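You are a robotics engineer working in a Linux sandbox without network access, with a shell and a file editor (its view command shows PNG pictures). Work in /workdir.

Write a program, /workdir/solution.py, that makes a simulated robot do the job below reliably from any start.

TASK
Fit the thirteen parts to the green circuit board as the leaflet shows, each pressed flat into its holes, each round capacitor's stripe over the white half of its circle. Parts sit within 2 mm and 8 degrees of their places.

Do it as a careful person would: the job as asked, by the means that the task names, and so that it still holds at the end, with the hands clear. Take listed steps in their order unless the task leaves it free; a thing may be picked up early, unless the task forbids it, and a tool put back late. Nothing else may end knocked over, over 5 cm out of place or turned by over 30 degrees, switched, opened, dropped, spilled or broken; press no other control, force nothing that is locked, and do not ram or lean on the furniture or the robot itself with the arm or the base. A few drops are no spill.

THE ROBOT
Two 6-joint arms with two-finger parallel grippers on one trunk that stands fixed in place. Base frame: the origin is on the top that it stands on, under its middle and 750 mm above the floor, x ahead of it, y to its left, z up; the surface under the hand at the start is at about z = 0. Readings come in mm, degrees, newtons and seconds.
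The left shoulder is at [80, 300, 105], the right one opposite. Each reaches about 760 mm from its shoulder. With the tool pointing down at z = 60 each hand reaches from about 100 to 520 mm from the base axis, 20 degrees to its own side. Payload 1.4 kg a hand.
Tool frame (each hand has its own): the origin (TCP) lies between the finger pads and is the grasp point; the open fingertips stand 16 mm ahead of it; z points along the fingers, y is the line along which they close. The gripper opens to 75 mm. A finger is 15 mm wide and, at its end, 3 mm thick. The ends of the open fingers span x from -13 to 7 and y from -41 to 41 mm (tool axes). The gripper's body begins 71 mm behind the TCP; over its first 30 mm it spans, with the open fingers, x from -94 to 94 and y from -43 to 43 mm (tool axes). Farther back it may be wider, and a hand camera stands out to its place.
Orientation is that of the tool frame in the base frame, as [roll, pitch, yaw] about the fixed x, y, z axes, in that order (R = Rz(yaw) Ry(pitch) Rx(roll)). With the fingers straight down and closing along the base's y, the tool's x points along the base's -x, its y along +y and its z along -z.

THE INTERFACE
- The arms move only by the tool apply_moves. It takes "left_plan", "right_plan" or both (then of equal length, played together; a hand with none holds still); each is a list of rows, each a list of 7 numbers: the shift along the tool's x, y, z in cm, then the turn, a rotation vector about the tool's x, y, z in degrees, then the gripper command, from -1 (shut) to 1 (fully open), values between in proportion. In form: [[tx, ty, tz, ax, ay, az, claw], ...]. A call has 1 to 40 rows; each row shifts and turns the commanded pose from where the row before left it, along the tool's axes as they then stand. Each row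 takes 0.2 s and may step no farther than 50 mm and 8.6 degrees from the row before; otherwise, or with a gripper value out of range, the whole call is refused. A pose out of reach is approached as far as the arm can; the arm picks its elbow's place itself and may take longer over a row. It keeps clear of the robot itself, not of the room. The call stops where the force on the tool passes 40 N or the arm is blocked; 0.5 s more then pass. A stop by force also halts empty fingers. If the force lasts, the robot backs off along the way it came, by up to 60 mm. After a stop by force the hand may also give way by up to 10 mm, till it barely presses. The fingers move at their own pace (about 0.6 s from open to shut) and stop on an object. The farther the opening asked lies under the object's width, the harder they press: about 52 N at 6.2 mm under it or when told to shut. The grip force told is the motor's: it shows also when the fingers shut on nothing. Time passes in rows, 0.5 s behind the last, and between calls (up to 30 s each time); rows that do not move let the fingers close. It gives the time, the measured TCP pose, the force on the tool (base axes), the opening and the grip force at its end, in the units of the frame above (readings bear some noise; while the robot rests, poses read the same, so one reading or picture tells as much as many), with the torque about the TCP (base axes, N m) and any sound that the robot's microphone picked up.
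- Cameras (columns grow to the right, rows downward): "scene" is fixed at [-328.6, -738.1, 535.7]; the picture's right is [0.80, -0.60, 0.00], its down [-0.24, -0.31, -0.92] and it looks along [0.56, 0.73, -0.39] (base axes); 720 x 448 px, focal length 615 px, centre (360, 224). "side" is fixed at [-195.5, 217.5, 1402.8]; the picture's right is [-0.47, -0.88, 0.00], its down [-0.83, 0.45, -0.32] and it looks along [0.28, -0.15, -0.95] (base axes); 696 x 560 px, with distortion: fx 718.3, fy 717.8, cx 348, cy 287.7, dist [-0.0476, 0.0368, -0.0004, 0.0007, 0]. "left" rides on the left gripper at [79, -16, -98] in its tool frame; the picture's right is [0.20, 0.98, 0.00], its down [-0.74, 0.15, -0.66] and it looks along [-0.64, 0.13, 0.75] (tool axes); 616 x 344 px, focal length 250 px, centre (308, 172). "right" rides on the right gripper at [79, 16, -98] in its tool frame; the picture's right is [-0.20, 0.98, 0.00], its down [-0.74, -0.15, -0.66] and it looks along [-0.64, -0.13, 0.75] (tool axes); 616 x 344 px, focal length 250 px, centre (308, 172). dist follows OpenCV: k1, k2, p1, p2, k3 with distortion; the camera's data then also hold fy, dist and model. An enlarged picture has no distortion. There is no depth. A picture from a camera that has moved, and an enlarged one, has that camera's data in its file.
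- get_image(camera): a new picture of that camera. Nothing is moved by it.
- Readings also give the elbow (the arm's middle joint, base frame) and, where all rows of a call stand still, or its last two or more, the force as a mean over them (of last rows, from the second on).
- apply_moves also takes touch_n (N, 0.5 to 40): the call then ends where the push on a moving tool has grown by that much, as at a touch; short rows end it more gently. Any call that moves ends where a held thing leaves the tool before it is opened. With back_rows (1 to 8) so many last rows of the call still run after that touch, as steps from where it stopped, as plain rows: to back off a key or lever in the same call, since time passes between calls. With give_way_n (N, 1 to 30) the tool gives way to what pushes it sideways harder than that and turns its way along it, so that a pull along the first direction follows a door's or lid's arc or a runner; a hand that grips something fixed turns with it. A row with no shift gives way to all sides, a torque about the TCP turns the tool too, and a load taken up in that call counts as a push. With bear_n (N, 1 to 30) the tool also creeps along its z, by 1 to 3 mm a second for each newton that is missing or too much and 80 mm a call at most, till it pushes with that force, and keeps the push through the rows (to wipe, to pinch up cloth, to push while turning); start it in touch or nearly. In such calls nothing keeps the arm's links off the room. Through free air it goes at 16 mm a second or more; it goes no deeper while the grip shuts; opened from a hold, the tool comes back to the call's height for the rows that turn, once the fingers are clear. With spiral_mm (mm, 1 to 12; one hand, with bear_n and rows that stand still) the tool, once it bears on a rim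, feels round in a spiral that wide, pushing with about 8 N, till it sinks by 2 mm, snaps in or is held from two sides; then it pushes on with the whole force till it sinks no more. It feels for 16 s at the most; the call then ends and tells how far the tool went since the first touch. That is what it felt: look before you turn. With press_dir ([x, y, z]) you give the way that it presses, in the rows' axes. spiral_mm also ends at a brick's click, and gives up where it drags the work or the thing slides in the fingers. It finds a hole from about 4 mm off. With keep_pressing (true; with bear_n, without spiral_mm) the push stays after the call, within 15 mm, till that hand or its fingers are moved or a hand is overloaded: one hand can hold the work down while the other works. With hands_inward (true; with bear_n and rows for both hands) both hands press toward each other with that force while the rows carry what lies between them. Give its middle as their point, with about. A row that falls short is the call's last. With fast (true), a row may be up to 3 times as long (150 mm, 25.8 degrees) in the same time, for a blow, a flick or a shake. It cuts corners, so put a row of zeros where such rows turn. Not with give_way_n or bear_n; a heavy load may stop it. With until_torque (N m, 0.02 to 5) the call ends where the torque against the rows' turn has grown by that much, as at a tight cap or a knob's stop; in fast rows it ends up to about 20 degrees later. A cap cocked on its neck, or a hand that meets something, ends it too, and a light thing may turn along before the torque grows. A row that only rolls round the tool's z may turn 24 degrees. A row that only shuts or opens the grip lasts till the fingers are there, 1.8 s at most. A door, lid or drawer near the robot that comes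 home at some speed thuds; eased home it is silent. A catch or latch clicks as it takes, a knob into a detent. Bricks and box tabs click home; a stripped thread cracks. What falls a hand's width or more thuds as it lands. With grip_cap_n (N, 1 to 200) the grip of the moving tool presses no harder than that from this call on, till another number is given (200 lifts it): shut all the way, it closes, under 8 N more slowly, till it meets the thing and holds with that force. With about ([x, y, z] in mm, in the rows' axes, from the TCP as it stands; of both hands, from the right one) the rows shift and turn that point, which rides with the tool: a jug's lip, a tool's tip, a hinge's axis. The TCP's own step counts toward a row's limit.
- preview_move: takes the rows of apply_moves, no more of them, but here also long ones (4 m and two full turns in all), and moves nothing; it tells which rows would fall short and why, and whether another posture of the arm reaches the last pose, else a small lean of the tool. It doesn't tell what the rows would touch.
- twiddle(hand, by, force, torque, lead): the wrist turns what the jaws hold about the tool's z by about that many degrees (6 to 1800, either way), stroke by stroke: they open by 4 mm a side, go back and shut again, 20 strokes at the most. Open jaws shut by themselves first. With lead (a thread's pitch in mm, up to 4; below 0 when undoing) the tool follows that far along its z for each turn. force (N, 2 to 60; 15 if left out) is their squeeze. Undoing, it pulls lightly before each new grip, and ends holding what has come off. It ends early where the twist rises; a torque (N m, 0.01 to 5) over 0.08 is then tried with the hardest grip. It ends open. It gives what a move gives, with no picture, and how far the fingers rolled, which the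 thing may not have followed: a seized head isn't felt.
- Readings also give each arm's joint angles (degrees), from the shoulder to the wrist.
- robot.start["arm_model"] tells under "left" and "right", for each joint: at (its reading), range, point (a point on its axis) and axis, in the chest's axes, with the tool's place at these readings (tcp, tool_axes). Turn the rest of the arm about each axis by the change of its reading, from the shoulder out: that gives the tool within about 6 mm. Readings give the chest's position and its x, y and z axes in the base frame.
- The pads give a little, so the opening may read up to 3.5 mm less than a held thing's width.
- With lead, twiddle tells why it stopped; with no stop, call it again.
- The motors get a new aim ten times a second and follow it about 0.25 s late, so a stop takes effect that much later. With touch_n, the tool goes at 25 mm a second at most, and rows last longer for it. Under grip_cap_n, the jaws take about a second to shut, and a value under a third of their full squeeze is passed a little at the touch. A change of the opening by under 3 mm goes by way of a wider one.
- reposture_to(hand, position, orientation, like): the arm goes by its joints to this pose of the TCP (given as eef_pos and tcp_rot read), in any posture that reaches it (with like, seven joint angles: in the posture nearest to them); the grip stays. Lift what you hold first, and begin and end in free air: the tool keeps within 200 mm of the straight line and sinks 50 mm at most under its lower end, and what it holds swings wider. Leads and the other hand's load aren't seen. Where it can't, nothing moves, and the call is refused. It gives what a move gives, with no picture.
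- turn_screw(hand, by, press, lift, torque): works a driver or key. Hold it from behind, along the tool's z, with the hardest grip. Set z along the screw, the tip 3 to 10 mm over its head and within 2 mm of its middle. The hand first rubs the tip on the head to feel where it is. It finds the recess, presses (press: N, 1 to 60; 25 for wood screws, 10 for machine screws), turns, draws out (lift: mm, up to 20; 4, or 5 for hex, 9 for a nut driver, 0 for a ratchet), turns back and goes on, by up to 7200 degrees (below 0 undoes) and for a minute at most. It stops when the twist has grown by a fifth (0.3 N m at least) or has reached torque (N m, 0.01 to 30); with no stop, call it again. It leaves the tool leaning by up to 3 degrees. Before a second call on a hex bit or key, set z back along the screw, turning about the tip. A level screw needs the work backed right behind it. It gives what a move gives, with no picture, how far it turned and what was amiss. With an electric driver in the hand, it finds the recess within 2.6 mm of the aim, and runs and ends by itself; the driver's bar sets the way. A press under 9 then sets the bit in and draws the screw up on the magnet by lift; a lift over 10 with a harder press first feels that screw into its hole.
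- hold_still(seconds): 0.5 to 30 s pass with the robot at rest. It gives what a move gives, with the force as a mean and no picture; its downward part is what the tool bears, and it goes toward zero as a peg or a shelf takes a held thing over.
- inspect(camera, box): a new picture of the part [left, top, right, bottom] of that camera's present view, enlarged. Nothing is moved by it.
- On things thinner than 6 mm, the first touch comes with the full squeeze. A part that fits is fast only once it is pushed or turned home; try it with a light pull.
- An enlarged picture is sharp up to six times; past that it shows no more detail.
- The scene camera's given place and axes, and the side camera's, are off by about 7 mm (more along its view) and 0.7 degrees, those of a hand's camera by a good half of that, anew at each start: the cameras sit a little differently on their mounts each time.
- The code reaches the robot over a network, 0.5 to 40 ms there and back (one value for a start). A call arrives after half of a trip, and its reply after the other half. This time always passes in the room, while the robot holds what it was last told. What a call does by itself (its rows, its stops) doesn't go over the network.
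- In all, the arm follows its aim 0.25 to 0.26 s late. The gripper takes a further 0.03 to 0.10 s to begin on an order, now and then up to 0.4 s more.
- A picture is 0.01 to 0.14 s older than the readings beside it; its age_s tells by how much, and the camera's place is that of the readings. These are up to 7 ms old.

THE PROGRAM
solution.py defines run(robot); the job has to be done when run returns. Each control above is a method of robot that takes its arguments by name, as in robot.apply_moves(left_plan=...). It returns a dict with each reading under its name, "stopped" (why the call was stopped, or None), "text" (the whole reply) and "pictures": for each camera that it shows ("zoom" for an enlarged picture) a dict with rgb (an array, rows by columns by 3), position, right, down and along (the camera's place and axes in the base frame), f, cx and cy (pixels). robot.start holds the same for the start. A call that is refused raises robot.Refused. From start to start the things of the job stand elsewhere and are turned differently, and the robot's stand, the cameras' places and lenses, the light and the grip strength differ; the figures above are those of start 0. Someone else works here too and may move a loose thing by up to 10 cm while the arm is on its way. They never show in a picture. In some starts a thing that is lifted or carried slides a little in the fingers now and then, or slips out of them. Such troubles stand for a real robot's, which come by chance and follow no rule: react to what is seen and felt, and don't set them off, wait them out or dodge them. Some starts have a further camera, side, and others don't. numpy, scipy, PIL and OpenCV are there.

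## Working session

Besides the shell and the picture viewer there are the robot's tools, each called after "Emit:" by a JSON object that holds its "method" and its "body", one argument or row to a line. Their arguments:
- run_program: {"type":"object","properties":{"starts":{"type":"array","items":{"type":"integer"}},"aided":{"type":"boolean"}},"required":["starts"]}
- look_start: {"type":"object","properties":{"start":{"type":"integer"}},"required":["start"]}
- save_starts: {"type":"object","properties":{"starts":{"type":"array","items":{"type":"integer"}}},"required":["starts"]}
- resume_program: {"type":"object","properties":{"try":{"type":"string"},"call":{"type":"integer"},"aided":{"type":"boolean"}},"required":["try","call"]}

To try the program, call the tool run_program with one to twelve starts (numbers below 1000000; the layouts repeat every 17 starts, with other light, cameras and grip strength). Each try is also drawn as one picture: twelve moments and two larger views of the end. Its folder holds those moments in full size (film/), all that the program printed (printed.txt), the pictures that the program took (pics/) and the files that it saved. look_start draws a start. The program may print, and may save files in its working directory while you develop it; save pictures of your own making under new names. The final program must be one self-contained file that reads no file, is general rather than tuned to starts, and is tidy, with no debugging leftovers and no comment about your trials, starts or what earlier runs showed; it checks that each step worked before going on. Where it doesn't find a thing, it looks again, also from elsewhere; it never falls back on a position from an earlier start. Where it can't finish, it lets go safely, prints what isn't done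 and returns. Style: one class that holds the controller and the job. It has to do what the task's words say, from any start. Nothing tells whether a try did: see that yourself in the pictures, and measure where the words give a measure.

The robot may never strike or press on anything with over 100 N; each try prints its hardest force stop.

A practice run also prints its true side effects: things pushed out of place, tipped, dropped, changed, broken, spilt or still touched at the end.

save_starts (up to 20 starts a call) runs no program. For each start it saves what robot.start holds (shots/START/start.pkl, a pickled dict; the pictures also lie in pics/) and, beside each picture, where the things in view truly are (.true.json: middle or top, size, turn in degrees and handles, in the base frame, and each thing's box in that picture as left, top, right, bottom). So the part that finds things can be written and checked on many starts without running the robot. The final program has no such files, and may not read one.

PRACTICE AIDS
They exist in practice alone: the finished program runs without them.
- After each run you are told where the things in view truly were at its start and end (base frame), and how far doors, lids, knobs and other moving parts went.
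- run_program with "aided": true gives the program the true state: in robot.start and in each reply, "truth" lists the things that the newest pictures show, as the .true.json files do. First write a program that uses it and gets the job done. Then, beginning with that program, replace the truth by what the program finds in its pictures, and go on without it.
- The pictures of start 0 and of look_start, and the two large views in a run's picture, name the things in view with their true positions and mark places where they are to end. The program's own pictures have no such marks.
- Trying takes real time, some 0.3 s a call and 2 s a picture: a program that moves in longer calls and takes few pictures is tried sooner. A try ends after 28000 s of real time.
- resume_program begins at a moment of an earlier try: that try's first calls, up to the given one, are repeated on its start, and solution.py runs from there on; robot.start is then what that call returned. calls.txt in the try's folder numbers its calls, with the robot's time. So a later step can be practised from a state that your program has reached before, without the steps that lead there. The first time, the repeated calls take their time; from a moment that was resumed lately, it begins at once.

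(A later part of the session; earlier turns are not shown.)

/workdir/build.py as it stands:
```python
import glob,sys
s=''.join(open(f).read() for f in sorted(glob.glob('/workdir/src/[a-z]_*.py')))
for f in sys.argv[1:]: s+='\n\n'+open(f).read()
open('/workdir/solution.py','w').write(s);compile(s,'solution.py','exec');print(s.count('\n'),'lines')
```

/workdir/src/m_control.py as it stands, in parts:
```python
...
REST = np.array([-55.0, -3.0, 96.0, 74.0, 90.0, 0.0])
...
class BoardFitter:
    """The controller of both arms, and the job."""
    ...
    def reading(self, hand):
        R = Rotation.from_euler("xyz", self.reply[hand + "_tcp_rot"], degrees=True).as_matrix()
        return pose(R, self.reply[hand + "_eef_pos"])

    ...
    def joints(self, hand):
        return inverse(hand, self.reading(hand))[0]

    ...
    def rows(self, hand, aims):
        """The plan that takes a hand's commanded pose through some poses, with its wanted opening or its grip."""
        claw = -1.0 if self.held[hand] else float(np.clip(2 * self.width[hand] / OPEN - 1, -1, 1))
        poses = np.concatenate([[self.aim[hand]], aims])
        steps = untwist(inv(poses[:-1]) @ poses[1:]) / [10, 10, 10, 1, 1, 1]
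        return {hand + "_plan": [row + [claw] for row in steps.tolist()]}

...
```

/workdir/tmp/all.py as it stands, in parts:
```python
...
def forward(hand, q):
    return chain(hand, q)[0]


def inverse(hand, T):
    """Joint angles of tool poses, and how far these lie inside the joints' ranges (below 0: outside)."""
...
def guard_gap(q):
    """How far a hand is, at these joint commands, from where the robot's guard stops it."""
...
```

Emit:
{"method": "run_program", "body": {
  "starts": [240,241,242,243,244,245,246,247,248,249,250,251]
}}

```text
start 240: the program ran to its end; ended at 1595 s after 1259 calls; force stops 0; side effects: none; picture: runs/036_start240/film.png
truly, at the start (base frame, mm): black mains inlet middle [175.0, 190.0, 8.0], turned -130.0 degrees; yellow film capacitor middle [149.0, 37.0, 5.0], turned -178.0 degrees; blue varistor middle [339.0, 540.0, 4.0], turned -155.0 degrees; mains choke middle [241.0, 522.0, 14.0], turned 36.0 degrees; large black capacitor middle [167.0, 263.0, 13.0], turned -2.0 degrees; silver heat sink middle [157.0, 340.0, 7.0], turned -118.0 degrees; yellow transformer middle [70.0, 483.0, 17.0], turned -121.0 degrees; black heat sink middle [342.0, -208.0, 10.0], turned 92.0 degrees; green terminal block middle [355.0, -6.0, 6.0], turned 106.0 degrees; copper rod coil middle [188.0, 45.0, 7.0], turned 98.0 degrees; small green capacitor middle [103.0, -79.0, 6.0], turned -171.0 degrees; small green capacitor middle [146.0, -210.0, 6.0], turned -84.0 degrees; small green capacitor middle [260.0, -274.0, 6.0], turned 175.0 degrees; yellow-label wall adapter middle [346.0, -354.0, 13.0], turned -94.0 degrees; leaflet middle [482.0, 157.0, 133.0], turned -90.0 degrees; yellow-ring barrel plug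 middle [352.0, -413.0, 6.0], turned -94.0 degrees
truly, at the end (base frame, mm): black mains inlet middle [251.0, 228.0, 27.0], turned -90.0 degrees; yellow film capacitor middle [297.0, 224.0, 29.0], turned 91.0 degrees; blue varistor middle [297.0, 194.0, 30.0], turned 90.0 degrees; mains choke middle [251.0, 192.0, 31.0], turned -90.0 degrees; large black capacitor middle [251.0, 152.0, 36.0], turned -91.0 degrees; silver heat sink middle [302.0, 154.0, 36.0], turned -90.0 degrees; yellow transformer middle [275.0, 107.0, 35.0], turned -90.0 degrees; black heat sink middle [306.0, 68.0, 36.0], turned -90.0 degrees; green terminal block middle [301.0, 30.0, 27.0], turned -90.0 degrees; copper rod coil middle [269.0, 40.0, 31.0], turned 95.0 degrees; small green capacitor middle [269.0, 69.0, 32.0], turned -90.0 degrees; small green capacitor middle [241.0, 69.0, 32.0], turned -90.0 degrees; small green capacitor middle [241.0, 40.0, 32.0], turned -90.0 degrees; red-label wall adapter middle [346.0, -489.0, 13.0], turned -87.0 degrees; yellow-label adapter lead middle [249.0, -381.0, 4.0]; yellow-ring barrel plug middle [352.0, -413.0, 6.0], turned -94.0 degrees
All parts are fitted.

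start 241: the program ran to its end; ended at 2252 s after 1665 calls; force stops 0; side effects: none; picture: runs/036_start241/film.png
truly, at the start (base frame, mm): black mains inlet middle [222.0, 277.0, 8.0], turned -111.0 degrees; yellow film capacitor middle [374.0, 252.0, 5.0], turned 157.0 degrees; blue varistor middle [313.0, 417.0, 18.0], turned 91.0 degrees; mains choke middle [279.0, 539.0, 14.0], turned 66.0 degrees; large black capacitor middle [140.0, 141.0, 18.0], turned -15.0 degrees; silver heat sink middle [120.0, 429.0, 7.0], turned -154.0 degrees; yellow transformer middle [269.0, 274.0, 20.0], turned 91.0 degrees; black heat sink middle [249.0, -224.0, 7.0], turned 11.0 degrees; green terminal block middle [322.0, -23.0, 6.0], turned -7.0 degrees; copper rod coil middle [143.0, 48.0, 7.0], turned -126.0 degrees; small green capacitor middle [157.0, -245.0, 6.0], turned 165.0 degrees; small green capacitor middle [142.0, -26.0, 6.0], turned 4.0 degrees; small green capacitor middle [383.0, -237.0, 6.0], turned -77.0 degrees; yellow-label wall adapter middle [346.0, -354.0, 13.0], turned -94.0 degrees; small spares box middle [448.0, 435.0, 51.0], turned -90.0 degrees; yellow-ring barrel plug middle [352.0, -413.0, 6.0], turned -94.0 degrees
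truly, at the end (base frame, mm): black mains inlet middle [251.0, 228.0, 27.0], turned -90.0 degrees; yellow film capacitor middle [297.0, 224.0, 29.0], turned -89.0 degrees; blue varistor middle [297.0, 194.0, 30.0], turned 90.0 degrees; mains choke middle [251.0, 192.0, 31.0], turned -90.0 degrees; large black capacitor middle [251.0, 152.0, 36.0], turned -90.0 degrees; silver heat sink middle [302.0, 154.0, 36.0], turned -90.0 degrees; yellow transformer middle [275.0, 107.0, 35.0], turned -90.0 degrees; black heat sink middle [306.0, 68.0, 36.0], turned -90.0 degrees; green terminal block middle [301.0, 30.0, 27.0], turned -91.0 degrees; copper rod coil middle [269.0, 40.0, 31.0], turned 91.0 degrees; small green capacitor middle [241.0, 69.0, 32.0], turned -90.0 degrees; small green capacitor middle [269.0, 69.0, 32.0], turned -92.0 degrees; small green capacitor middle [241.0, 40.0, 32.0], turned -89.0 degrees; red-label wall adapter middle [346.0, -489.0, 13.0], turned -87.0 degrees; yellow-label adapter lead middle [249.0, -381.0, 4.0]; small spares box middle [445.0, 499.0, 51.0], turned -91.0 degrees
682 s: no free way for the right arm
1040 s: the coil doesn't show in the right hand
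All parts are fitted.

start 242: the program ran to its end; ended at 2290 s after 1646 calls; force stops 0; side effects: none; picture: runs/036_start242/film.png
truly, at the start (base frame, mm): black mains inlet middle [82.0, 627.0, 8.0], turned -133.0 degrees; yellow film capacitor middle [320.0, 818.0, 5.0], turned 108.0 degrees; blue varistor middle [145.0, 747.0, 4.0], turned 81.0 degrees; mains choke middle [301.0, 786.0, 12.0], turned 168.0 degrees; large black capacitor middle [87.0, 781.0, 18.0], turned -8.0 degrees; silver heat sink middle [368.0, 567.0, 7.0], turned -48.0 degrees; yellow transformer middle [339.0, 633.0, 27.0], turned 180.0 degrees; black heat sink middle [132.0, 470.0, 7.0], turned 51.0 degrees; green terminal block middle [427.0, 49.0, 6.0], turned 116.0 degrees; copper rod coil middle [185.0, 403.0, 7.0], turned -52.0 degrees; small green capacitor middle [436.0, 191.0, 6.0], turned -18.0 degrees; small green capacitor middle [266.0, 23.0, 6.0], turned 91.0 degrees; small green capacitor middle [216.0, 15.0, 6.0], turned -165.0 degrees; red-label wall adapter middle [346.0, -189.0, 13.0], turned -87.0 degrees; yellow-ring barrel plug middle [352.0, -113.0, 6.0], turned -94.0 degrees; burn-in chart middle [609.0, -180.0, 94.0], turned -90.0 degrees
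truly, at the end (base frame, mm): black mains inlet middle [251.0, 528.0, 27.0], turned -90.0 degrees; yellow film capacitor middle [297.0, 524.0, 29.0], turned -89.0 degrees; blue varistor middle [297.0, 494.0, 30.0], turned -90.0 degrees; mains choke middle [251.0, 492.0, 31.0], turned 90.0 degrees; large black capacitor middle [251.0, 452.0, 36.0], turned -89.0 degrees; silver heat sink middle [302.0, 454.0, 36.0], turned -90.0 degrees; yellow transformer middle [275.0, 407.0, 35.0], turned -90.0 degrees; black heat sink middle [306.0, 368.0, 36.0], turned -89.0 degrees; green terminal block middle [301.0, 330.0, 27.0], turned -91.0 degrees; copper rod coil middle [269.0, 340.0, 31.0], turned 92.0 degrees; small green capacitor middle [269.0, 369.0, 32.0], turned -88.0 degrees; small green capacitor middle [241.0, 340.0, 32.0], turned -88.0 degrees; small green capacitor middle [241.0, 369.0, 32.0], turned -88.0 degrees; leaflet middle [494.0, 436.0, 133.0], turned -90.0 degrees; small spares box middle [448.0, 735.0, 51.0], turned -90.0 degrees; small spares box middle [445.0, 735.0, 17.0], turned -92.0 degrees
1125 s: the choke is not where it was
1744 s: the large capacitor has left the left fingers
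1775 s: the right fingers did not get to their place
All parts are fitted.

start 243: the program ran to its end; ended at 2238 s after 1598 calls; force stops 0; side effects: none; picture: runs/036_start243/film.png
truly, at the start (base frame, mm): black mains inlet middle [335.0, 479.0, 20.0], turned -173.0 degrees; yellow film capacitor middle [288.0, 328.0, 5.0], turned 91.0 degrees; blue varistor middle [169.0, 265.0, 4.0], turned 117.0 degrees; mains choke middle [195.0, 210.0, 14.0], turned 109.0 degrees; large black capacitor middle [110.0, 399.0, 18.0], turned 30.0 degrees; silver heat sink middle [196.0, 545.0, 7.0], turned -138.0 degrees; yellow transformer middle [133.0, 198.0, 17.0], turned 174.0 degrees; black heat sink middle [386.0, -147.0, 11.0], turned -139.0 degrees; green terminal block middle [153.0, -158.0, 6.0], turned 71.0 degrees; copper rod coil middle [208.0, -166.0, 7.0], turned -86.0 degrees; small green capacitor middle [261.0, -246.0, 6.0], turned -120.0 degrees; small green capacitor middle [218.0, 38.0, 6.0], turned 137.0 degrees; small green capacitor middle [119.0, 90.0, 6.0], turned 12.0 degrees; yellow-label wall adapter middle [346.0, -304.0, 13.0], turned -94.0 degrees; yellow-ring barrel plug middle [352.0, -363.0, 6.0], turned -94.0 degrees; leaflet middle [506.0, 190.0, 133.0], turned -90.0 degrees
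truly, at the end (base frame, mm): black mains inlet middle [251.0, 278.0, 27.0], turned -90.0 degrees; yellow film capacitor middle [297.0, 274.0, 29.0], turned -89.0 degrees; blue varistor middle [297.0, 244.0, 30.0], turned -89.0 degrees; mains choke middle [251.0, 242.0, 31.0], turned -90.0 degrees; large black capacitor middle [251.0, 202.0, 36.0], turned -89.0 degrees; silver heat sink middle [302.0, 204.0, 36.0], turned -91.0 degrees; yellow transformer middle [275.0, 157.0, 35.0], turned -90.0 degrees; black heat sink middle [306.0, 118.0, 36.0], turned -90.0 degrees; green terminal block middle [301.0, 80.0, 27.0], turned -90.0 degrees; copper rod coil middle [269.0, 90.0, 31.0], turned -91.0 degrees; small green capacitor middle [241.0, 90.0, 32.0], turned -90.0 degrees; small green capacitor middle [269.0, 119.0, 32.0], turned -92.0 degrees; small green capacitor middle [241.0, 119.0, 32.0], turned -91.0 degrees; red-label wall adapter middle [346.0, -439.0, 13.0], turned -87.0 degrees; yellow-label adapter lead middle [249.0, -331.0, 4.0]; yellow-ring barrel plug middle [352.0, -363.0, 6.0], turned -94.0 degrees
401 s: the terminal is not where it was
706 s: no free way for the right arm
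706 s: no free way for the right arm
724 s: the right fingers did not get to their place
781 s: the left arm fell short
838 s: no free way for the right arm
908 s: the left fingers missed the varistor
1246 s: the choke is not where it was
2032 s: no free way for the right arm
2035 s: no free way for the right arm
2039 s: no free way for the right arm
2043 s: no free way for the right arm
2046 s: no free way for the right arm
2050 s: no free way for the right arm
2053 s: no free way for the right arm
2057 s: no free way for the right arm
All parts are fitted.

start 244: the program ran to its end; ended at 167 s after 794 calls; force stops 0; side effects: none; picture: runs/036_start244/film.png
truly, at the start (base frame, mm): black mains inlet middle [229.0, 305.0, 8.0], turned -77.0 degrees; yellow film capacitor middle [36.0, 73.0, 5.0], turned -109.0 degrees; blue varistor middle [372.0, 77.0, 4.0], turned 179.0 degrees; mains choke middle [159.0, -53.0, 14.0], turned -15.0 degrees; large black capacitor middle [101.0, -48.0, 18.0], turned -36.0 degrees; silver heat sink middle [354.0, 308.0, 7.0], turned 69.0 degrees; yellow transformer middle [334.0, 152.0, 27.0], turned -80.0 degrees; black heat sink middle [130.0, -395.0, 7.0], turned 124.0 degrees; green terminal block middle [127.0, 23.0, 6.0], turned 52.0 degrees; copper rod coil middle [134.0, -182.0, 7.0], turned 163.0 degrees; small green capacitor middle [350.0, -10.0, 6.0], turned -148.0 degrees; small green capacitor middle [431.0, -313.0, 6.0], turned -54.0 degrees; small green capacitor middle [115.0, -229.0, 6.0], turned -43.0 degrees; small spares box middle [445.0, 299.0, 51.0], turned -91.0 degrees; small spares box middle [448.0, 235.0, 51.0], turned -90.0 degrees; small spares box middle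 [451.0, 363.0, 51.0], turned -92.0 degrees
truly, at the end (base frame, mm): black mains inlet middle [229.0, 305.0, 8.0], turned -77.0 degrees; yellow film capacitor middle [36.0, 73.0, 5.0], turned -109.0 degrees; blue varistor middle [372.0, 77.0, 4.0], turned 179.0 degrees; mains choke middle [159.0, -53.0, 14.0], turned -15.0 degrees; large black capacitor middle [101.0, -48.0, 18.0], turned -36.0 degrees; silver heat sink middle [354.0, 308.0, 7.0], turned 69.0 degrees; yellow transformer middle [334.0, 152.0, 27.0], turned -80.0 degrees; black heat sink middle [130.0, -395.0, 7.0], turned 124.0 degrees; green terminal block middle [127.0, 23.0, 6.0], turned 52.0 degrees; copper rod coil middle [134.0, -182.0, 7.0], turned 163.0 degrees; small green capacitor middle [350.0, -10.0, 6.0], turned -148.0 degrees; small green capacitor middle [431.0, -313.0, 6.0], turned -54.0 degrees; small green capacitor middle [115.0, -229.0, 6.0], turned -43.0 degrees; small spares box middle [445.0, 491.0, 51.0], turned -89.0 degrees; small spares box middle [448.0, 427.0, 51.0], turned -88.0 degrees; small spares box middle [451.0, 491.0, 17.0], turned -91.0 degrees
 way for the right arm
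135 s: no free way for the right arm
135 s: no free way for the right arm
135 s: no free way for the right arm
135 s: no free way for the right arm
135 s: no free way for the right arm
135 s: no free way for the right arm
135 s: no free way for the right arm
135 s: no free way for the right arm
135 s: no free way for the right arm
135 s: no free way for the right arm
135 s: no free way for the right arm
135 s: no free way for the right arm
135 s: no free way for the right arm
135 s: no free way for the right arm
135 s: no free way for the right arm
135 s: no free way for the right arm
135 s: no free way for the right arm
135 s: no free way for the right arm
135 s: no free way for the right arm
135 s: no free way for the right arm
135 s: no free way for the right arm
135 s: no free way for the right arm
135 s: no free way for the right arm
135 s: no free way for the right arm
135 s: no free way for the right arm
135 s: no free way for the right arm
135 s: no free way for the right arm
135 s: no free way for the right arm
135 s: no free way for the right arm
135 s: no free way for the right arm
135 s: no free way for the right arm
135 s: no free way for the right arm
135 s: no free way for the right arm
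135 s: no free way for the right arm
135 s: no free way for the right arm
135 s: no free way for the right arm
135 s: no free way for the right arm
135 s: no free way for the right arm
135 s: no free way for the right arm
135 s: no free way for the right arm
135 s: no free way for the right arm
135 s: no free way for the right arm
135 s: no free way for the right arm
135 s: no free way for the right arm
135 s: no free way for the right arm
135 s: no free way for the right arm
135 s: no free way for the right arm
135 s: no free way for the right arm
135 s: no free way for the right arm
135 s: no free way for the right arm
135 s: no free way for the right arm
135 s: no free way for the right arm
135 s: no free way for the right arm
135 s: no free way for the right arm
135 s: no free way for the right arm
135 s: no free way for the right arm
135 s: no free way for the right arm
135 s: no free way for the right arm
135 s: no free way for the right arm
135 s: no free way for the right arm
135 s: no free way for the right arm
135 s: no free way for the right arm
Not fitted: terminal, inlet, varistor, film capacitor, coil, choke, small capacitor, small capacitor, small capacitor, transformer, large capacitor, silver heat sink, black heat sink

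start 245: the program ran to its end; ended at 2025 s after 1524 calls; force stops 0; side effects: none; picture: runs/036_start245/film.png
truly, at the start (base frame, mm): black mains inlet middle [88.0, -13.0, 8.0], turned 130.0 degrees; yellow film capacitor middle [145.0, 179.0, 5.0], turned -111.0 degrees; blue varistor middle [38.0, 166.0, 4.0], turned 163.0 degrees; mains choke middle [169.0, 91.0, 14.0], turned 61.0 degrees; large black capacitor middle [128.0, 376.0, 18.0], turned 104.0 degrees; silver heat sink middle [365.0, 147.0, 8.0], turned 55.0 degrees; yellow transformer middle [347.0, 396.0, 17.0], turned -134.0 degrees; black heat sink middle [147.0, -57.0, 7.0], turned -71.0 degrees; green terminal block middle [7.0, -160.0, 6.0], turned 121.0 degrees; copper rod coil middle [296.0, -340.0, 7.0], turned 42.0 degrees; small green capacitor middle [481.0, -214.0, 6.0], turned 95.0 degrees; small green capacitor middle [178.0, -71.0, 6.0], turned -162.0 degrees; small green capacitor middle [186.0, -159.0, 25.0], turned 46.0 degrees; small spares box middle [448.0, 335.0, 51.0], turned -90.0 degrees; small spares box middle [445.0, 335.0, 17.0], turned -92.0 degrees; small spares box middle [445.0, 399.0, 51.0], turned -91.0 degrees
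truly, at the end (base frame, mm): black mains inlet middle [251.0, 128.0, 27.0], turned -90.0 degrees; yellow film capacitor middle [297.0, 124.0, 29.0], turned 90.0 degrees; blue varistor middle [297.0, 94.0, 30.0], turned -90.0 degrees; mains choke middle [251.0, 92.0, 31.0], turned 90.0 degrees; large black capacitor middle [251.0, 52.0, 36.0], turned -90.0 degrees; silver heat sink middle [302.0, 54.0, 36.0], turned -91.0 degrees; yellow transformer middle [275.0, 7.0, 35.0], turned -90.0 degrees; black heat sink middle [306.0, -32.0, 36.0], turned -90.0 degrees; green terminal block middle [301.0, -70.0, 27.0], turned -90.0 degrees; copper rod coil middle [269.0, -60.0, 31.0], turned -92.0 degrees; small green capacitor middle [241.0, -31.0, 32.0], turned -91.0 degrees; small green capacitor middle [269.0, -31.0, 32.0], turned -91.0 degrees; small green capacitor middle [241.0, -60.0, 32.0], turned -89.0 degrees; yellow-label adapter lead middle [249.0, -481.0, 4.0]; yellow-label wall adapter middle [346.0, -454.0, 13.0], turned -94.0 degrees; yellow-ring barrel plug middle [352.0, -513.0, 6.0], turned -94.0 degrees
524 s: no free way for the left arm
524 s: no free way for the left arm
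1565 s: no free way for the left arm
1565 s: no free way for the left arm
1565 s: no free way for the left arm
1702 s: the right fingers missed the silver heat sink
1722 s: the silver heat sink is not where it was
1755 s: the right fingers did not get to their place
All parts are fitted.

start 246: the program ran to its end; ended at 1939 s after 1420 calls; force stops 0; side effects: none; picture: runs/036_start246/film.png
truly, at the start (base frame, mm): black mains inlet middle [137.0, 632.0, 8.0], turned 164.0 degrees; yellow film capacitor middle [208.0, 751.0, 5.0], turned 27.0 degrees; blue varistor middle [353.0, 368.0, 4.0], turned -102.0 degrees; mains choke middle [119.0, 583.0, 14.0], turned -88.0 degrees; large black capacitor middle [115.0, 385.0, 18.0], turned 12.0 degrees; silver heat sink middle [268.0, 608.0, 21.0], turned -21.0 degrees; yellow transformer middle [313.0, 697.0, 17.0], turned -156.0 degrees; black heat sink middle [137.0, 204.0, 7.0], turned -65.0 degrees; green terminal block middle [153.0, -55.0, 6.0], turned 54.0 degrees; copper rod coil middle [495.0, 7.0, 7.0], turned 84.0 degrees; small green capacitor middle [105.0, 149.0, 6.0], turned 156.0 degrees; small green capacitor middle [448.0, 80.0, 6.0], turned 38.0 degrees; small green capacitor middle [22.0, 99.0, 6.0], turned -71.0 degrees; leaflet middle [504.0, 338.0, 133.0], turned -89.0 degrees; red-label wall adapter middle [346.0, -289.0, 13.0], turned -87.0 degrees; yellow-ring barrel plug middle [352.0, -213.0, 6.0], turned -94.0 degrees
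truly, at the end (base frame, mm): black mains inlet middle [251.0, 428.0, 27.0], turned -90.0 degrees; yellow film capacitor middle [297.0, 424.0, 29.0], turned -89.0 degrees; blue varistor middle [297.0, 394.0, 30.0], turned 89.0 degrees; mains choke middle [251.0, 392.0, 31.0], turned 90.0 degrees; large black capacitor middle [251.0, 352.0, 36.0], turned -90.0 degrees; silver heat sink middle [302.0, 354.0, 36.0], turned -90.0 degrees; yellow transformer middle [275.0, 307.0, 35.0], turned -90.0 degrees; black heat sink middle [306.0, 268.0, 36.0], turned -91.0 degrees; green terminal block middle [301.0, 230.0, 27.0], turned -90.0 degrees; copper rod coil middle [269.0, 240.0, 31.0], turned -89.0 degrees; small green capacitor middle [269.0, 269.0, 32.0], turned -90.0 degrees; small green capacitor middle [241.0, 269.0, 32.0], turned -90.0 degrees; small green capacitor middle [241.0, 240.0, 32.0], turned -89.0 degrees; small spares box middle [448.0, 635.0, 51.0], turned -90.0 degrees; small spares box middle [445.0, 635.0, 17.0], turned -92.0 degrees; red-label wall adapter middle [346.0, -289.0, 13.0], turned -87.0 degrees
838 s: the coil is not where it was
852 s: the coil is not where it was
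1032 s: no free way for the left arm
1174 s: the small capacitor is not where it was
1239 s: the left fingers missed the small capacitor
1517 s: the left arm fell short
All parts are fitted.

start 247: the program ran to its end; ended at 1832 s after 1450 calls; force stops 0; side effects: none; picture: runs/036_start247/film.png
truly, at the start (base frame, mm): black mains inlet middle [79.0, 103.0, 8.0], turned -166.0 degrees; yellow film capacitor middle [347.0, 284.0, 19.0], turned 141.0 degrees; blue varistor middle [194.0, 379.0, 4.0], turned 155.0 degrees; mains choke middle [170.0, 136.0, 14.0], turned -97.0 degrees; large black capacitor middle [135.0, 45.0, 18.0], turned 64.0 degrees; silver heat sink middle [149.0, 275.0, 7.0], turned -72.0 degrees; yellow transformer middle [242.0, 440.0, 17.0], turned -64.0 degrees; black heat sink middle [303.0, -114.0, 18.0], turned 21.0 degrees; green terminal block middle [358.0, -181.0, 20.0], turned 145.0 degrees; copper rod coil middle [222.0, -172.0, 23.0], turned -180.0 degrees; small green capacitor middle [231.0, -374.0, 6.0], turned 159.0 degrees; small green capacitor middle [182.0, 45.0, 6.0], turned 154.0 degrees; small green capacitor middle [142.0, -57.0, 6.0], turned -28.0 degrees; small spares box middle [448.0, 335.0, 51.0], turned -90.0 degrees; small spares box middle [445.0, 335.0, 17.0], turned -92.0 degrees; small spares box middle [445.0, 399.0, 51.0], turned -91.0 degrees
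truly, at the end (base frame, mm): black mains inlet middle [251.0, 128.0, 27.0], turned -91.0 degrees; yellow film capacitor middle [297.0, 124.0, 29.0], turned 90.0 degrees; blue varistor middle [297.0, 94.0, 30.0], turned -90.0 degrees; mains choke middle [251.0, 92.0, 31.0], turned -90.0 degrees; large black capacitor middle [251.0, 52.0, 36.0], turned -90.0 degrees; silver heat sink middle [302.0, 54.0, 36.0], turned -91.0 degrees; yellow transformer middle [275.0, 7.0, 35.0], turned -90.0 degrees; black heat sink middle [306.0, -32.0, 36.0], turned -90.0 degrees; green terminal block middle [301.0, -70.0, 27.0], turned -90.0 degrees; copper rod coil middle [269.0, -60.0, 31.0], turned -90.0 degrees; small green capacitor middle [241.0, -60.0, 32.0], turned -90.0 degrees; small green capacitor middle [269.0, -31.0, 32.0], turned -91.0 degrees; small green capacitor middle [241.0, -31.0, 32.0], turned -90.0 degrees; yellow-label adapter lead middle [249.0, -481.0, 4.0]; red-label wall adapter middle [346.0, -589.0, 13.0], turned -87.0 degrees; yellow-label wall adapter middle [346.0, -454.0, 13.0], turned -94.0 degrees
604 s: the right fingers did not get to their place
888 s: the coil did not go into its holes
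All parts are fitted.

start 248: the program ran to its end; ended at 1923 s after 1444 calls; force stops 0; side effects: none; picture: runs/036_start248/film.png
truly, at the start (base frame, mm): black mains inlet middle [340.0, 326.0, 8.0], turned -124.0 degrees; yellow film capacitor middle [317.0, 414.0, 19.0], turned -84.0 degrees; blue varistor middle [375.0, 299.0, 4.0], turned 92.0 degrees; mains choke middle [172.0, 559.0, 14.0], turned -29.0 degrees; large black capacitor middle [123.0, 198.0, 18.0], turned -42.0 degrees; silver heat sink middle [183.0, 308.0, 7.0], turned -81.0 degrees; yellow transformer middle [299.0, 571.0, 17.0], turned 75.0 degrees; black heat sink middle [364.0, 140.0, 7.0], turned 43.0 degrees; green terminal block middle [258.0, -214.0, 6.0], turned 73.0 degrees; copper rod coil middle [104.0, 65.0, 7.0], turned 162.0 degrees; small green capacitor middle [62.0, 96.0, 6.0], turned -36.0 degrees; small green capacitor middle [411.0, -91.0, 6.0], turned -53.0 degrees; small green capacitor middle [167.0, 110.0, 6.0], turned 17.0 degrees; yellow-label wall adapter middle [346.0, -304.0, 13.0], turned -94.0 degrees; leaflet middle [505.0, 226.0, 133.0], turned -91.0 degrees; yellow-ring barrel plug middle [352.0, -363.0, 6.0], turned -94.0 degrees
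truly, at the end (base frame, mm): black mains inlet middle [251.0, 278.0, 27.0], turned -90.0 degrees; yellow film capacitor middle [297.0, 274.0, 29.0], turned -89.0 degrees; blue varistor middle [297.0, 244.0, 30.0], turned 90.0 degrees; mains choke middle [251.0, 242.0, 31.0], turned -90.0 degrees; large black capacitor middle [251.0, 202.0, 36.0], turned -89.0 degrees; silver heat sink middle [302.0, 204.0, 36.0], turned -89.0 degrees; yellow transformer middle [275.0, 157.0, 35.0], turned -90.0 degrees; black heat sink middle [306.0, 118.0, 36.0], turned -90.0 degrees; green terminal block middle [301.0, 80.0, 27.0], turned -90.0 degrees; copper rod coil middle [269.0, 90.0, 31.0], turned 88.0 degrees; small green capacitor middle [241.0, 119.0, 32.0], turned -88.0 degrees; small green capacitor middle [241.0, 90.0, 32.0], turned -89.0 degrees; small green capacitor middle [269.0, 119.0, 32.0], turned -90.0 degrees; red-label wall adapter middle [346.0, -439.0, 13.0], turned -87.0 degrees; yellow-label adapter lead middle [249.0, -331.0, 4.0]; small spares box middle [445.0, 549.0, 51.0], turned -91.0 degrees
1491 s: the left arm fell short
1545 s: the left fingers did not get to their place
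1601 s: the left fingers did not get to their place
All parts are fitted.

start 249: the program ran to its end; ended at 2070 s after 1589 calls; force stops 0; side effects: none; picture: runs/036_start249/film.png
truly, at the start (base frame, mm): black mains inlet middle [238.0, 512.0, 8.0], turned 37.0 degrees; yellow film capacitor middle [129.0, 125.0, 5.0], turned 91.0 degrees; blue varistor middle [368.0, 233.0, 4.0], turned -146.0 degrees; mains choke middle [233.0, 273.0, 12.0], turned 71.0 degrees; large black capacitor middle [331.0, 473.0, 18.0], turned 170.0 degrees; silver heat sink middle [369.0, 282.0, 10.0], turned -71.0 degrees; yellow transformer middle [362.0, 71.0, 17.0], turned 94.0 degrees; black heat sink middle [279.0, -20.0, 14.0], turned 180.0 degrees; green terminal block middle [233.0, -278.0, 6.0], turned -54.0 degrees; copper rod coil middle [68.0, -39.0, 7.0], turned -122.0 degrees; small green capacitor middle [257.0, -115.0, 20.0], turned -171.0 degrees; small green capacitor middle [168.0, 168.0, 6.0], turned -160.0 degrees; small green capacitor middle [112.0, -212.0, 6.0], turned -71.0 degrees; yellow-label wall adapter middle [346.0, -354.0, 13.0], turned -94.0 degrees; leaflet middle [507.0, 176.0, 133.0], turned -89.0 degrees; small spares box middle [448.0, 435.0, 51.0], turned -90.0 degrees
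truly, at the end (base frame, mm): black mains inlet middle [251.0, 228.0, 27.0], turned -90.0 degrees; yellow film capacitor middle [297.0, 224.0, 29.0], turned 90.0 degrees; blue varistor middle [297.0, 194.0, 30.0], turned -90.0 degrees; mains choke middle [251.0, 192.0, 31.0], turned 90.0 degrees; large black capacitor middle [251.0, 152.0, 36.0], turned -89.0 degrees; silver heat sink middle [302.0, 154.0, 36.0], turned -90.0 degrees; yellow transformer middle [275.0, 107.0, 35.0], turned -90.0 degrees; black heat sink middle [306.0, 68.0, 36.0], turned -90.0 degrees; green terminal block middle [301.0, 30.0, 27.0], turned -90.0 degrees; copper rod coil middle [269.0, 40.0, 31.0], turned 89.0 degrees; small green capacitor middle [241.0, 69.0, 32.0], turned -90.0 degrees; small green capacitor middle [269.0, 69.0, 32.0], turned -90.0 degrees; small green capacitor middle [241.0, 40.0, 32.0], turned -90.0 degrees; red-label wall adapter middle [346.0, -489.0, 13.0], turned -87.0 degrees; yellow-label adapter lead middle [249.0, -381.0, 4.0]; yellow-label wall adapter middle [346.0, -354.0, 13.0], turned -94.0 degrees
782 s: the left fingers missed the film capacitor
1009 s: the right fingers missed the choke
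1035 s: the right fingers missed the choke
1062 s: the right fingers missed the choke
1094 s: the right fingers missed the choke
1456 s: the left fingers missed the small capacitor
1742 s: no free way for the right arm
1748 s: no free way for the right arm
All parts are fitted.

start 250: the program ran to its end; ended at 5415 s after 4524 calls; force stops 0; side effects: none; picture: runs/036_start250/film.png
truly, at the start (base frame, mm): black mains inlet middle [170.0, 122.0, 8.0], turned 178.0 degrees; yellow film capacitor middle [173.0, 40.0, 5.0], turned 93.0 degrees; blue varistor middle [184.0, 430.0, 4.0], turned -115.0 degrees; mains choke middle [136.0, -38.0, 14.0], turned 25.0 degrees; large black capacitor middle [26.0, 166.0, 18.0], turned -123.0 degrees; silver heat sink middle [305.0, 420.0, 7.0], turned -60.0 degrees; yellow transformer middle [121.0, 190.0, 17.0], turned 51.0 degrees; black heat sink middle [111.0, 74.0, 7.0], turned -7.0 degrees; green terminal block middle [199.0, -62.0, 9.0], turned -67.0 degrees; copper rod coil middle [392.0, -247.0, 7.0], turned -125.0 degrees; small green capacitor middle [188.0, -177.0, 25.0], turned -37.0 degrees; small green capacitor middle [397.0, -317.0, 6.0], turned -179.0 degrees; small green capacitor middle [100.0, -161.0, 6.0], turned -93.0 degrees; small spares box middle [448.0, 335.0, 51.0], turned -90.0 degrees; small spares box middle [445.0, 335.0, 17.0], turned -92.0 degrees; small spares box middle [445.0, 399.0, 51.0], turned -91.0 degrees
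truly, at the end (base frame, mm): black mains inlet middle [251.0, 128.0, 27.0], turned -92.0 degrees; yellow film capacitor middle [297.0, 124.0, 29.0], turned 89.0 degrees; blue varistor middle [297.0, 94.0, 30.0], turned -91.0 degrees; mains choke middle [251.0, 92.0, 31.0], turned -90.0 degrees; large black capacitor middle [-64.0, 132.0, 12.0], turned -123.0 degrees; silver heat sink middle [302.0, 54.0, 36.0], turned -89.0 degrees; yellow transformer middle [275.0, 7.0, 35.0], turned -90.0 degrees; black heat sink middle [306.0, -32.0, 36.0], turned -90.0 degrees; green terminal block middle [301.0, -70.0, 27.0], turned -91.0 degrees; copper rod coil middle [269.0, -60.0, 31.0], turned 91.0 degrees; small green capacitor middle [269.0, -31.0, 32.0], turned -91.0 degrees; small green capacitor middle [241.0, -60.0, 32.0], turned -90.0 degrees; small green capacitor middle [241.0, -31.0, 32.0], turned -92.0 degrees; yellow-label adapter lead middle [249.0, -481.0, 4.0]; red-label wall adapter middle [346.0, -589.0, 13.0], turned -87.0 degrees; yellow-label wall adapter middle [346.0, -454.0, 13.0], turned -94.0 degrees
1421 s: the large capacitor is not where it was
2585 s: no hand can take the large capacitor
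2685 s: no hand can take the large capacitor
3503 s: no hand can take the large capacitor
4769 s: no hand can take the large capacitor
Not fitted: large capacitor

start 251: the program ran to its end; ended at 2185 s after 1704 calls; force stops 0; side effects: none; picture: runs/036_start251/film.png
truly, at the start (base frame, mm): black mains inlet middle [204.0, 323.0, 8.0], turned 130.0 degrees; yellow film capacitor middle [419.0, 213.0, 5.0], turned 115.0 degrees; blue varistor middle [336.0, 370.0, 4.0], turned -133.0 degrees; mains choke middle [114.0, -16.0, 14.0], turned 156.0 degrees; large black capacitor middle [151.0, 204.0, 12.0], turned -91.0 degrees; silver heat sink middle [159.0, 266.0, 10.0], turned 52.0 degrees; yellow transformer middle [105.0, 83.0, 17.0], turned -108.0 degrees; black heat sink middle [177.0, -4.0, 7.0], turned 49.0 degrees; green terminal block middle [92.0, -110.0, 6.0], turned -157.0 degrees; copper rod coil middle [221.0, -159.0, 7.0], turned 106.0 degrees; small green capacitor middle [430.0, -292.0, 6.0], turned -104.0 degrees; small green capacitor middle [98.0, -170.0, 6.0], turned 116.0 degrees; small green capacitor middle [251.0, -347.0, 20.0], turned -29.0 degrees; small spares box middle [448.0, 285.0, 51.0], turned -90.0 degrees; small spares box middle [445.0, 349.0, 51.0], turned -91.0 degrees; small spares box middle [445.0, 285.0, 17.0], turned -92.0 degrees
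truly, at the end (base frame, mm): black mains inlet middle [251.0, 78.0, 27.0], turned -90.0 degrees; yellow film capacitor middle [297.0, 74.0, 29.0], turned -91.0 degrees; blue varistor middle [297.0, 44.0, 30.0], turned -90.0 degrees; mains choke middle [251.0, 42.0, 31.0], turned 90.0 degrees; large black capacitor middle [251.0, 2.0, 36.0], turned -91.0 degrees; silver heat sink middle [302.0, 4.0, 36.0], turned -90.0 degrees; yellow transformer middle [275.0, -43.0, 35.0], turned -90.0 degrees; black heat sink middle [306.0, -82.0, 36.0], turned -89.0 degrees; green terminal block middle [301.0, -120.0, 27.0], turned -89.0 degrees; copper rod coil middle [269.0, -110.0, 31.0], turned 89.0 degrees; small green capacitor middle [241.0, -110.0, 32.0], turned -90.0 degrees; small green capacitor middle [269.0, -81.0, 32.0], turned -90.0 degrees; small green capacitor middle [241.0, -81.0, 32.0], turned -91.0 degrees; yellow-label adapter lead middle [249.0, -531.0, 4.0]; yellow-label wall adapter middle [346.0, -504.0, 13.0], turned -94.0 degrees; yellow-ring barrel plug middle [352.0, -563.0, 6.0], turned -94.0 degrees
1059 s: the right fingers did not get to their place
1894 s: no free way for the left arm
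2030 s: the right fingers did not get to their place
All parts are fitted.
```

```bash
cd /workdir; head -12 runs/036_start244/printed.txt; sed -n 105,150p runs/036_start244/calls.txt | tr '\n' ';'; ls runs/036_start244/film runs/036_start250/film; ls runs/036_start244/pics | tail -5
```

```text
135 s: no free way for the right arm
135 s: no free way for the right arm
135 s: no free way for the right arm
135 s: no free way for the right arm
135 s: no free way for the right arm
135 s: no free way for the right arm
135 s: no free way for the right arm
135 s: no free way for the right arm
135 s: no free way for the right arm
135 s: no free way for the right arm
135 s: no free way for the right arm
135 s: no free way for the right arm
105 123.4 s inspect;106 123.6 s preview_move;107 126.5 s apply_moves;108 126.6 s inspect;109 127.4 s reposture_to;110 127.5 s preview_move;111 130.2 s apply_moves;112 130.2 s inspect;113 130.4 s preview_move;114 132.4 s apply_moves;115 132.4 s inspect;116 132.7 s preview_move;117 135.2 s apply_moves;118 135.3 s inspect;119 135.4 s preview_move;120 135.4 s preview_move;121 135.5 s preview_move;122 135.5 s preview_move;123 135.6 s preview_move;124 135.6 s preview_move;125 135.6 s preview_move;126 135.7 s preview_move;127 135.7 s preview_move;128 136.1 s preview_move;129 137.4 s preview_move;130 138.7 s preview_move;131 139.2 s preview_move;132 139.8 s preview_move;133 140.8 s preview_move;134 140.8 s preview_move;135 140.8 s preview_move;136 140.9 s preview_move;137 141.6 s preview_move;138 142.0 s preview_move;139 142.2 s preview_move;140 142.2 s preview_move;141 142.3 s preview_move;142 142.6 s preview_move;143 142.7 s preview_move;144 142.7 s preview_move;145 142.7 s preview_move;146 142.8 s preview_move;147 142.8 s preview_move;148 143.4 s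 preview_move;149 143.4 s preview_move;150 143.5 s preview_move;runs/036_start244/film:
00_0s.png
01_13s.png
02_36s.png
03_50s.png
04_60s.png
05_76s.png
06_94s.png
07_108s.png
08_120s.png
09_135s.png
10_158s.png
11_167s.png

runs/036_start250/film:
00_0s.png
01_103s.png
02_223s.png
03_545s.png
04_929s.png
05_1275s.png
06_1947s.png
07_2521s.png
08_3105s.png
09_3817s.png
10_4454s.png
11_5415s.png
134_zoom.png
138_zoom.json
138_zoom.png
173_right.json
173_right.png
```

View /workdir/runs/036_start244/film.png

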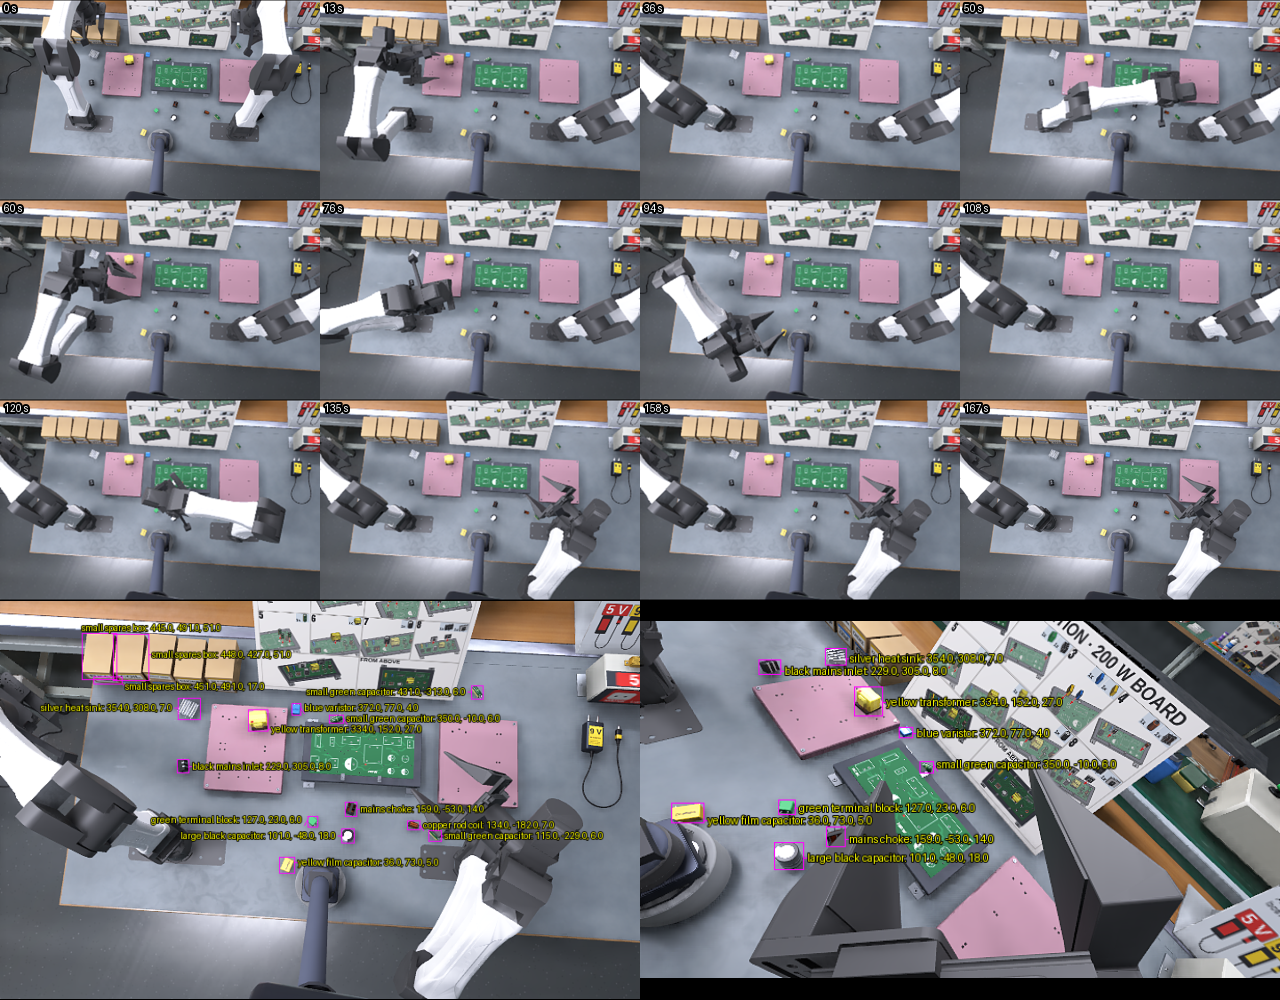

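```bash
cd /workdir && cat > x_244.py <<'EOF'
np.set_printoptions(precision=2,suppress=True,linewidth=220)
def run(robot):
    c=BoardFitter(robot);h='right'
    print(robot.start['text'][:900])
    q=c.joints(h);print('q',q,'guard',guard_gap(q),'room',inverse(h,c.reading(h))[1])
    def pv(qs):
        t=robot.preview_move(**c.rows(h,forward(h,np.array(qs))))['text'];return t[:330].replace('\n',' ; ')
    print('still',pv([q]))
    for j in range(6):
        for d in(-4,4):
            print(j,d,pv([q+d*np.eye(6)[j]*t for t in(.5,1)])[:200])
    print('rest',pv(np.linspace(q,REST,30)[1:]))
EOF
python3 build.py x_244.py
```

```text
2934 lines
```

Emit:
{"method": "resume_program", "body": {
  "try": "036_start244",
  "call": 117,
  "aided": true
}}

```text
start 244: the program ran to its end; ended at 136 s after 14 calls; force stops 0; side effects: none; picture: runs/037_start244/film.png
truly, at the start (base frame, mm): black mains inlet middle [229.0, 305.0, 8.0], turned -77.0 degrees; yellow film capacitor middle [36.0, 73.0, 5.0], turned -109.0 degrees; blue varistor middle [372.0, 77.0, 4.0], turned 179.0 degrees; mains choke middle [159.0, -53.0, 14.0], turned -15.0 degrees; large black capacitor middle [101.0, -48.0, 18.0], turned -36.0 degrees; silver heat sink middle [354.0, 308.0, 7.0], turned 69.0 degrees; yellow transformer middle [334.0, 152.0, 27.0], turned -80.0 degrees; black heat sink middle [130.0, -395.0, 7.0], turned 124.0 degrees; green terminal block middle [127.0, 23.0, 6.0], turned 52.0 degrees; copper rod coil middle [134.0, -182.0, 7.0], turned 163.0 degrees; small green capacitor middle [350.0, -10.0, 6.0], turned -148.0 degrees; small green capacitor middle [431.0, -313.0, 6.0], turned -54.0 degrees; small green capacitor middle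 [115.0, -229.0, 6.0], turned -43.0 degrees; small spares box middle [445.0, 299.0, 51.0], turned -91.0 degrees; small spares box middle [448.0, 235.0, 51.0], turned -90.0 degrees; small spares box middle [451.0, 363.0, 51.0], turned -92.0 degrees
truly, at the end (base frame, mm): black mains inlet middle [229.0, 305.0, 8.0], turned -77.0 degrees; yellow film capacitor middle [36.0, 73.0, 5.0], turned -109.0 degrees; blue varistor middle [372.0, 77.0, 4.0], turned 179.0 degrees; mains choke middle [159.0, -53.0, 14.0], turned -15.0 degrees; large black capacitor middle [101.0, -48.0, 18.0], turned -36.0 degrees; silver heat sink middle [354.0, 308.0, 7.0], turned 69.0 degrees; yellow transformer middle [334.0, 152.0, 27.0], turned -80.0 degrees; green terminal block middle [127.0, 23.0, 6.0], turned 52.0 degrees; copper rod coil middle [134.0, -182.0, 7.0], turned 163.0 degrees; small green capacitor middle [350.0, -10.0, 6.0], turned -148.0 degrees; small green capacitor middle [431.0, -313.0, 6.0], turned -54.0 degrees; small green capacitor middle [115.0, -229.0, 6.0], turned -43.0 degrees; small spares box middle [445.0, 491.0, 51.0], turned -89.0 degrees; small spares box middle [448.0, 427.0, 51.0], turned -88.0 degrees; small spares box middle [451.0, 491.0, 17.0], turned -91.0 degrees; small spares box middle [445.0, 427.0, 17.0], turned -90.0 degrees
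time_s: 135.2
left_eef_pos: [215.8, 524.6, 173.5]
left_tcp_rot: [178.7, 15.8, -126.8]
left_wrist_force: [-0.2, 1.3, 1.7]
left_torque: [-0.04, -0.01, 0.0]
left_gripper_width: 75.0
left_gripper_force: 0.0
left_joint angles: [-54.5, -3.8, 0.0, 96.5, 71.5, 91.0, -1.2]
left_elbow: [62.0, 302.0, 368.0]
right_eef_pos: [174.0, -171.1, 279.6]
right_tcp_rot: [121.0, -54.9, 105.9]
right_wrist_force: [2.2, -1.9, -0.2]
right_torque: [-0.09, -0.03, -0.05]
right_gripper_width: 75.0
right_gripper_force: 0.1
right_joint angles: [-28.2, -75.5, 0.0, 136.4, 71.7, 26.0, 109.4]
right_elbow: [-147.7, -189.0, 171.0]
right joints allow a turn about the tool's z of: [20.0, -270.0]
chest position: [0.1, 0.2, 104.9]
chest axes: [[1.0, 0.0, 0.0], [0.0, 1.0, 0.0], [0.0, 0.0, 1.0]]
q [-31.75 -73.69 135.46  76.29  23.46 103.33] guard 64.9985791703375 room 11.706137718639496
still every row is in reach
0 -4 every row is in reach
0 4 every row is in reach
1 -4 every row is in reach
1 4 every row is in reach
2 -4 every row is in reach
2 4 every row is in reach
3 -4 every row is in reach
3 4 every row is in reach
4 -4 every row is in reach
4 4 every row is in reach
5 -4 every row is in reach
5 4 every row is in reach
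rest every row is in reach
```

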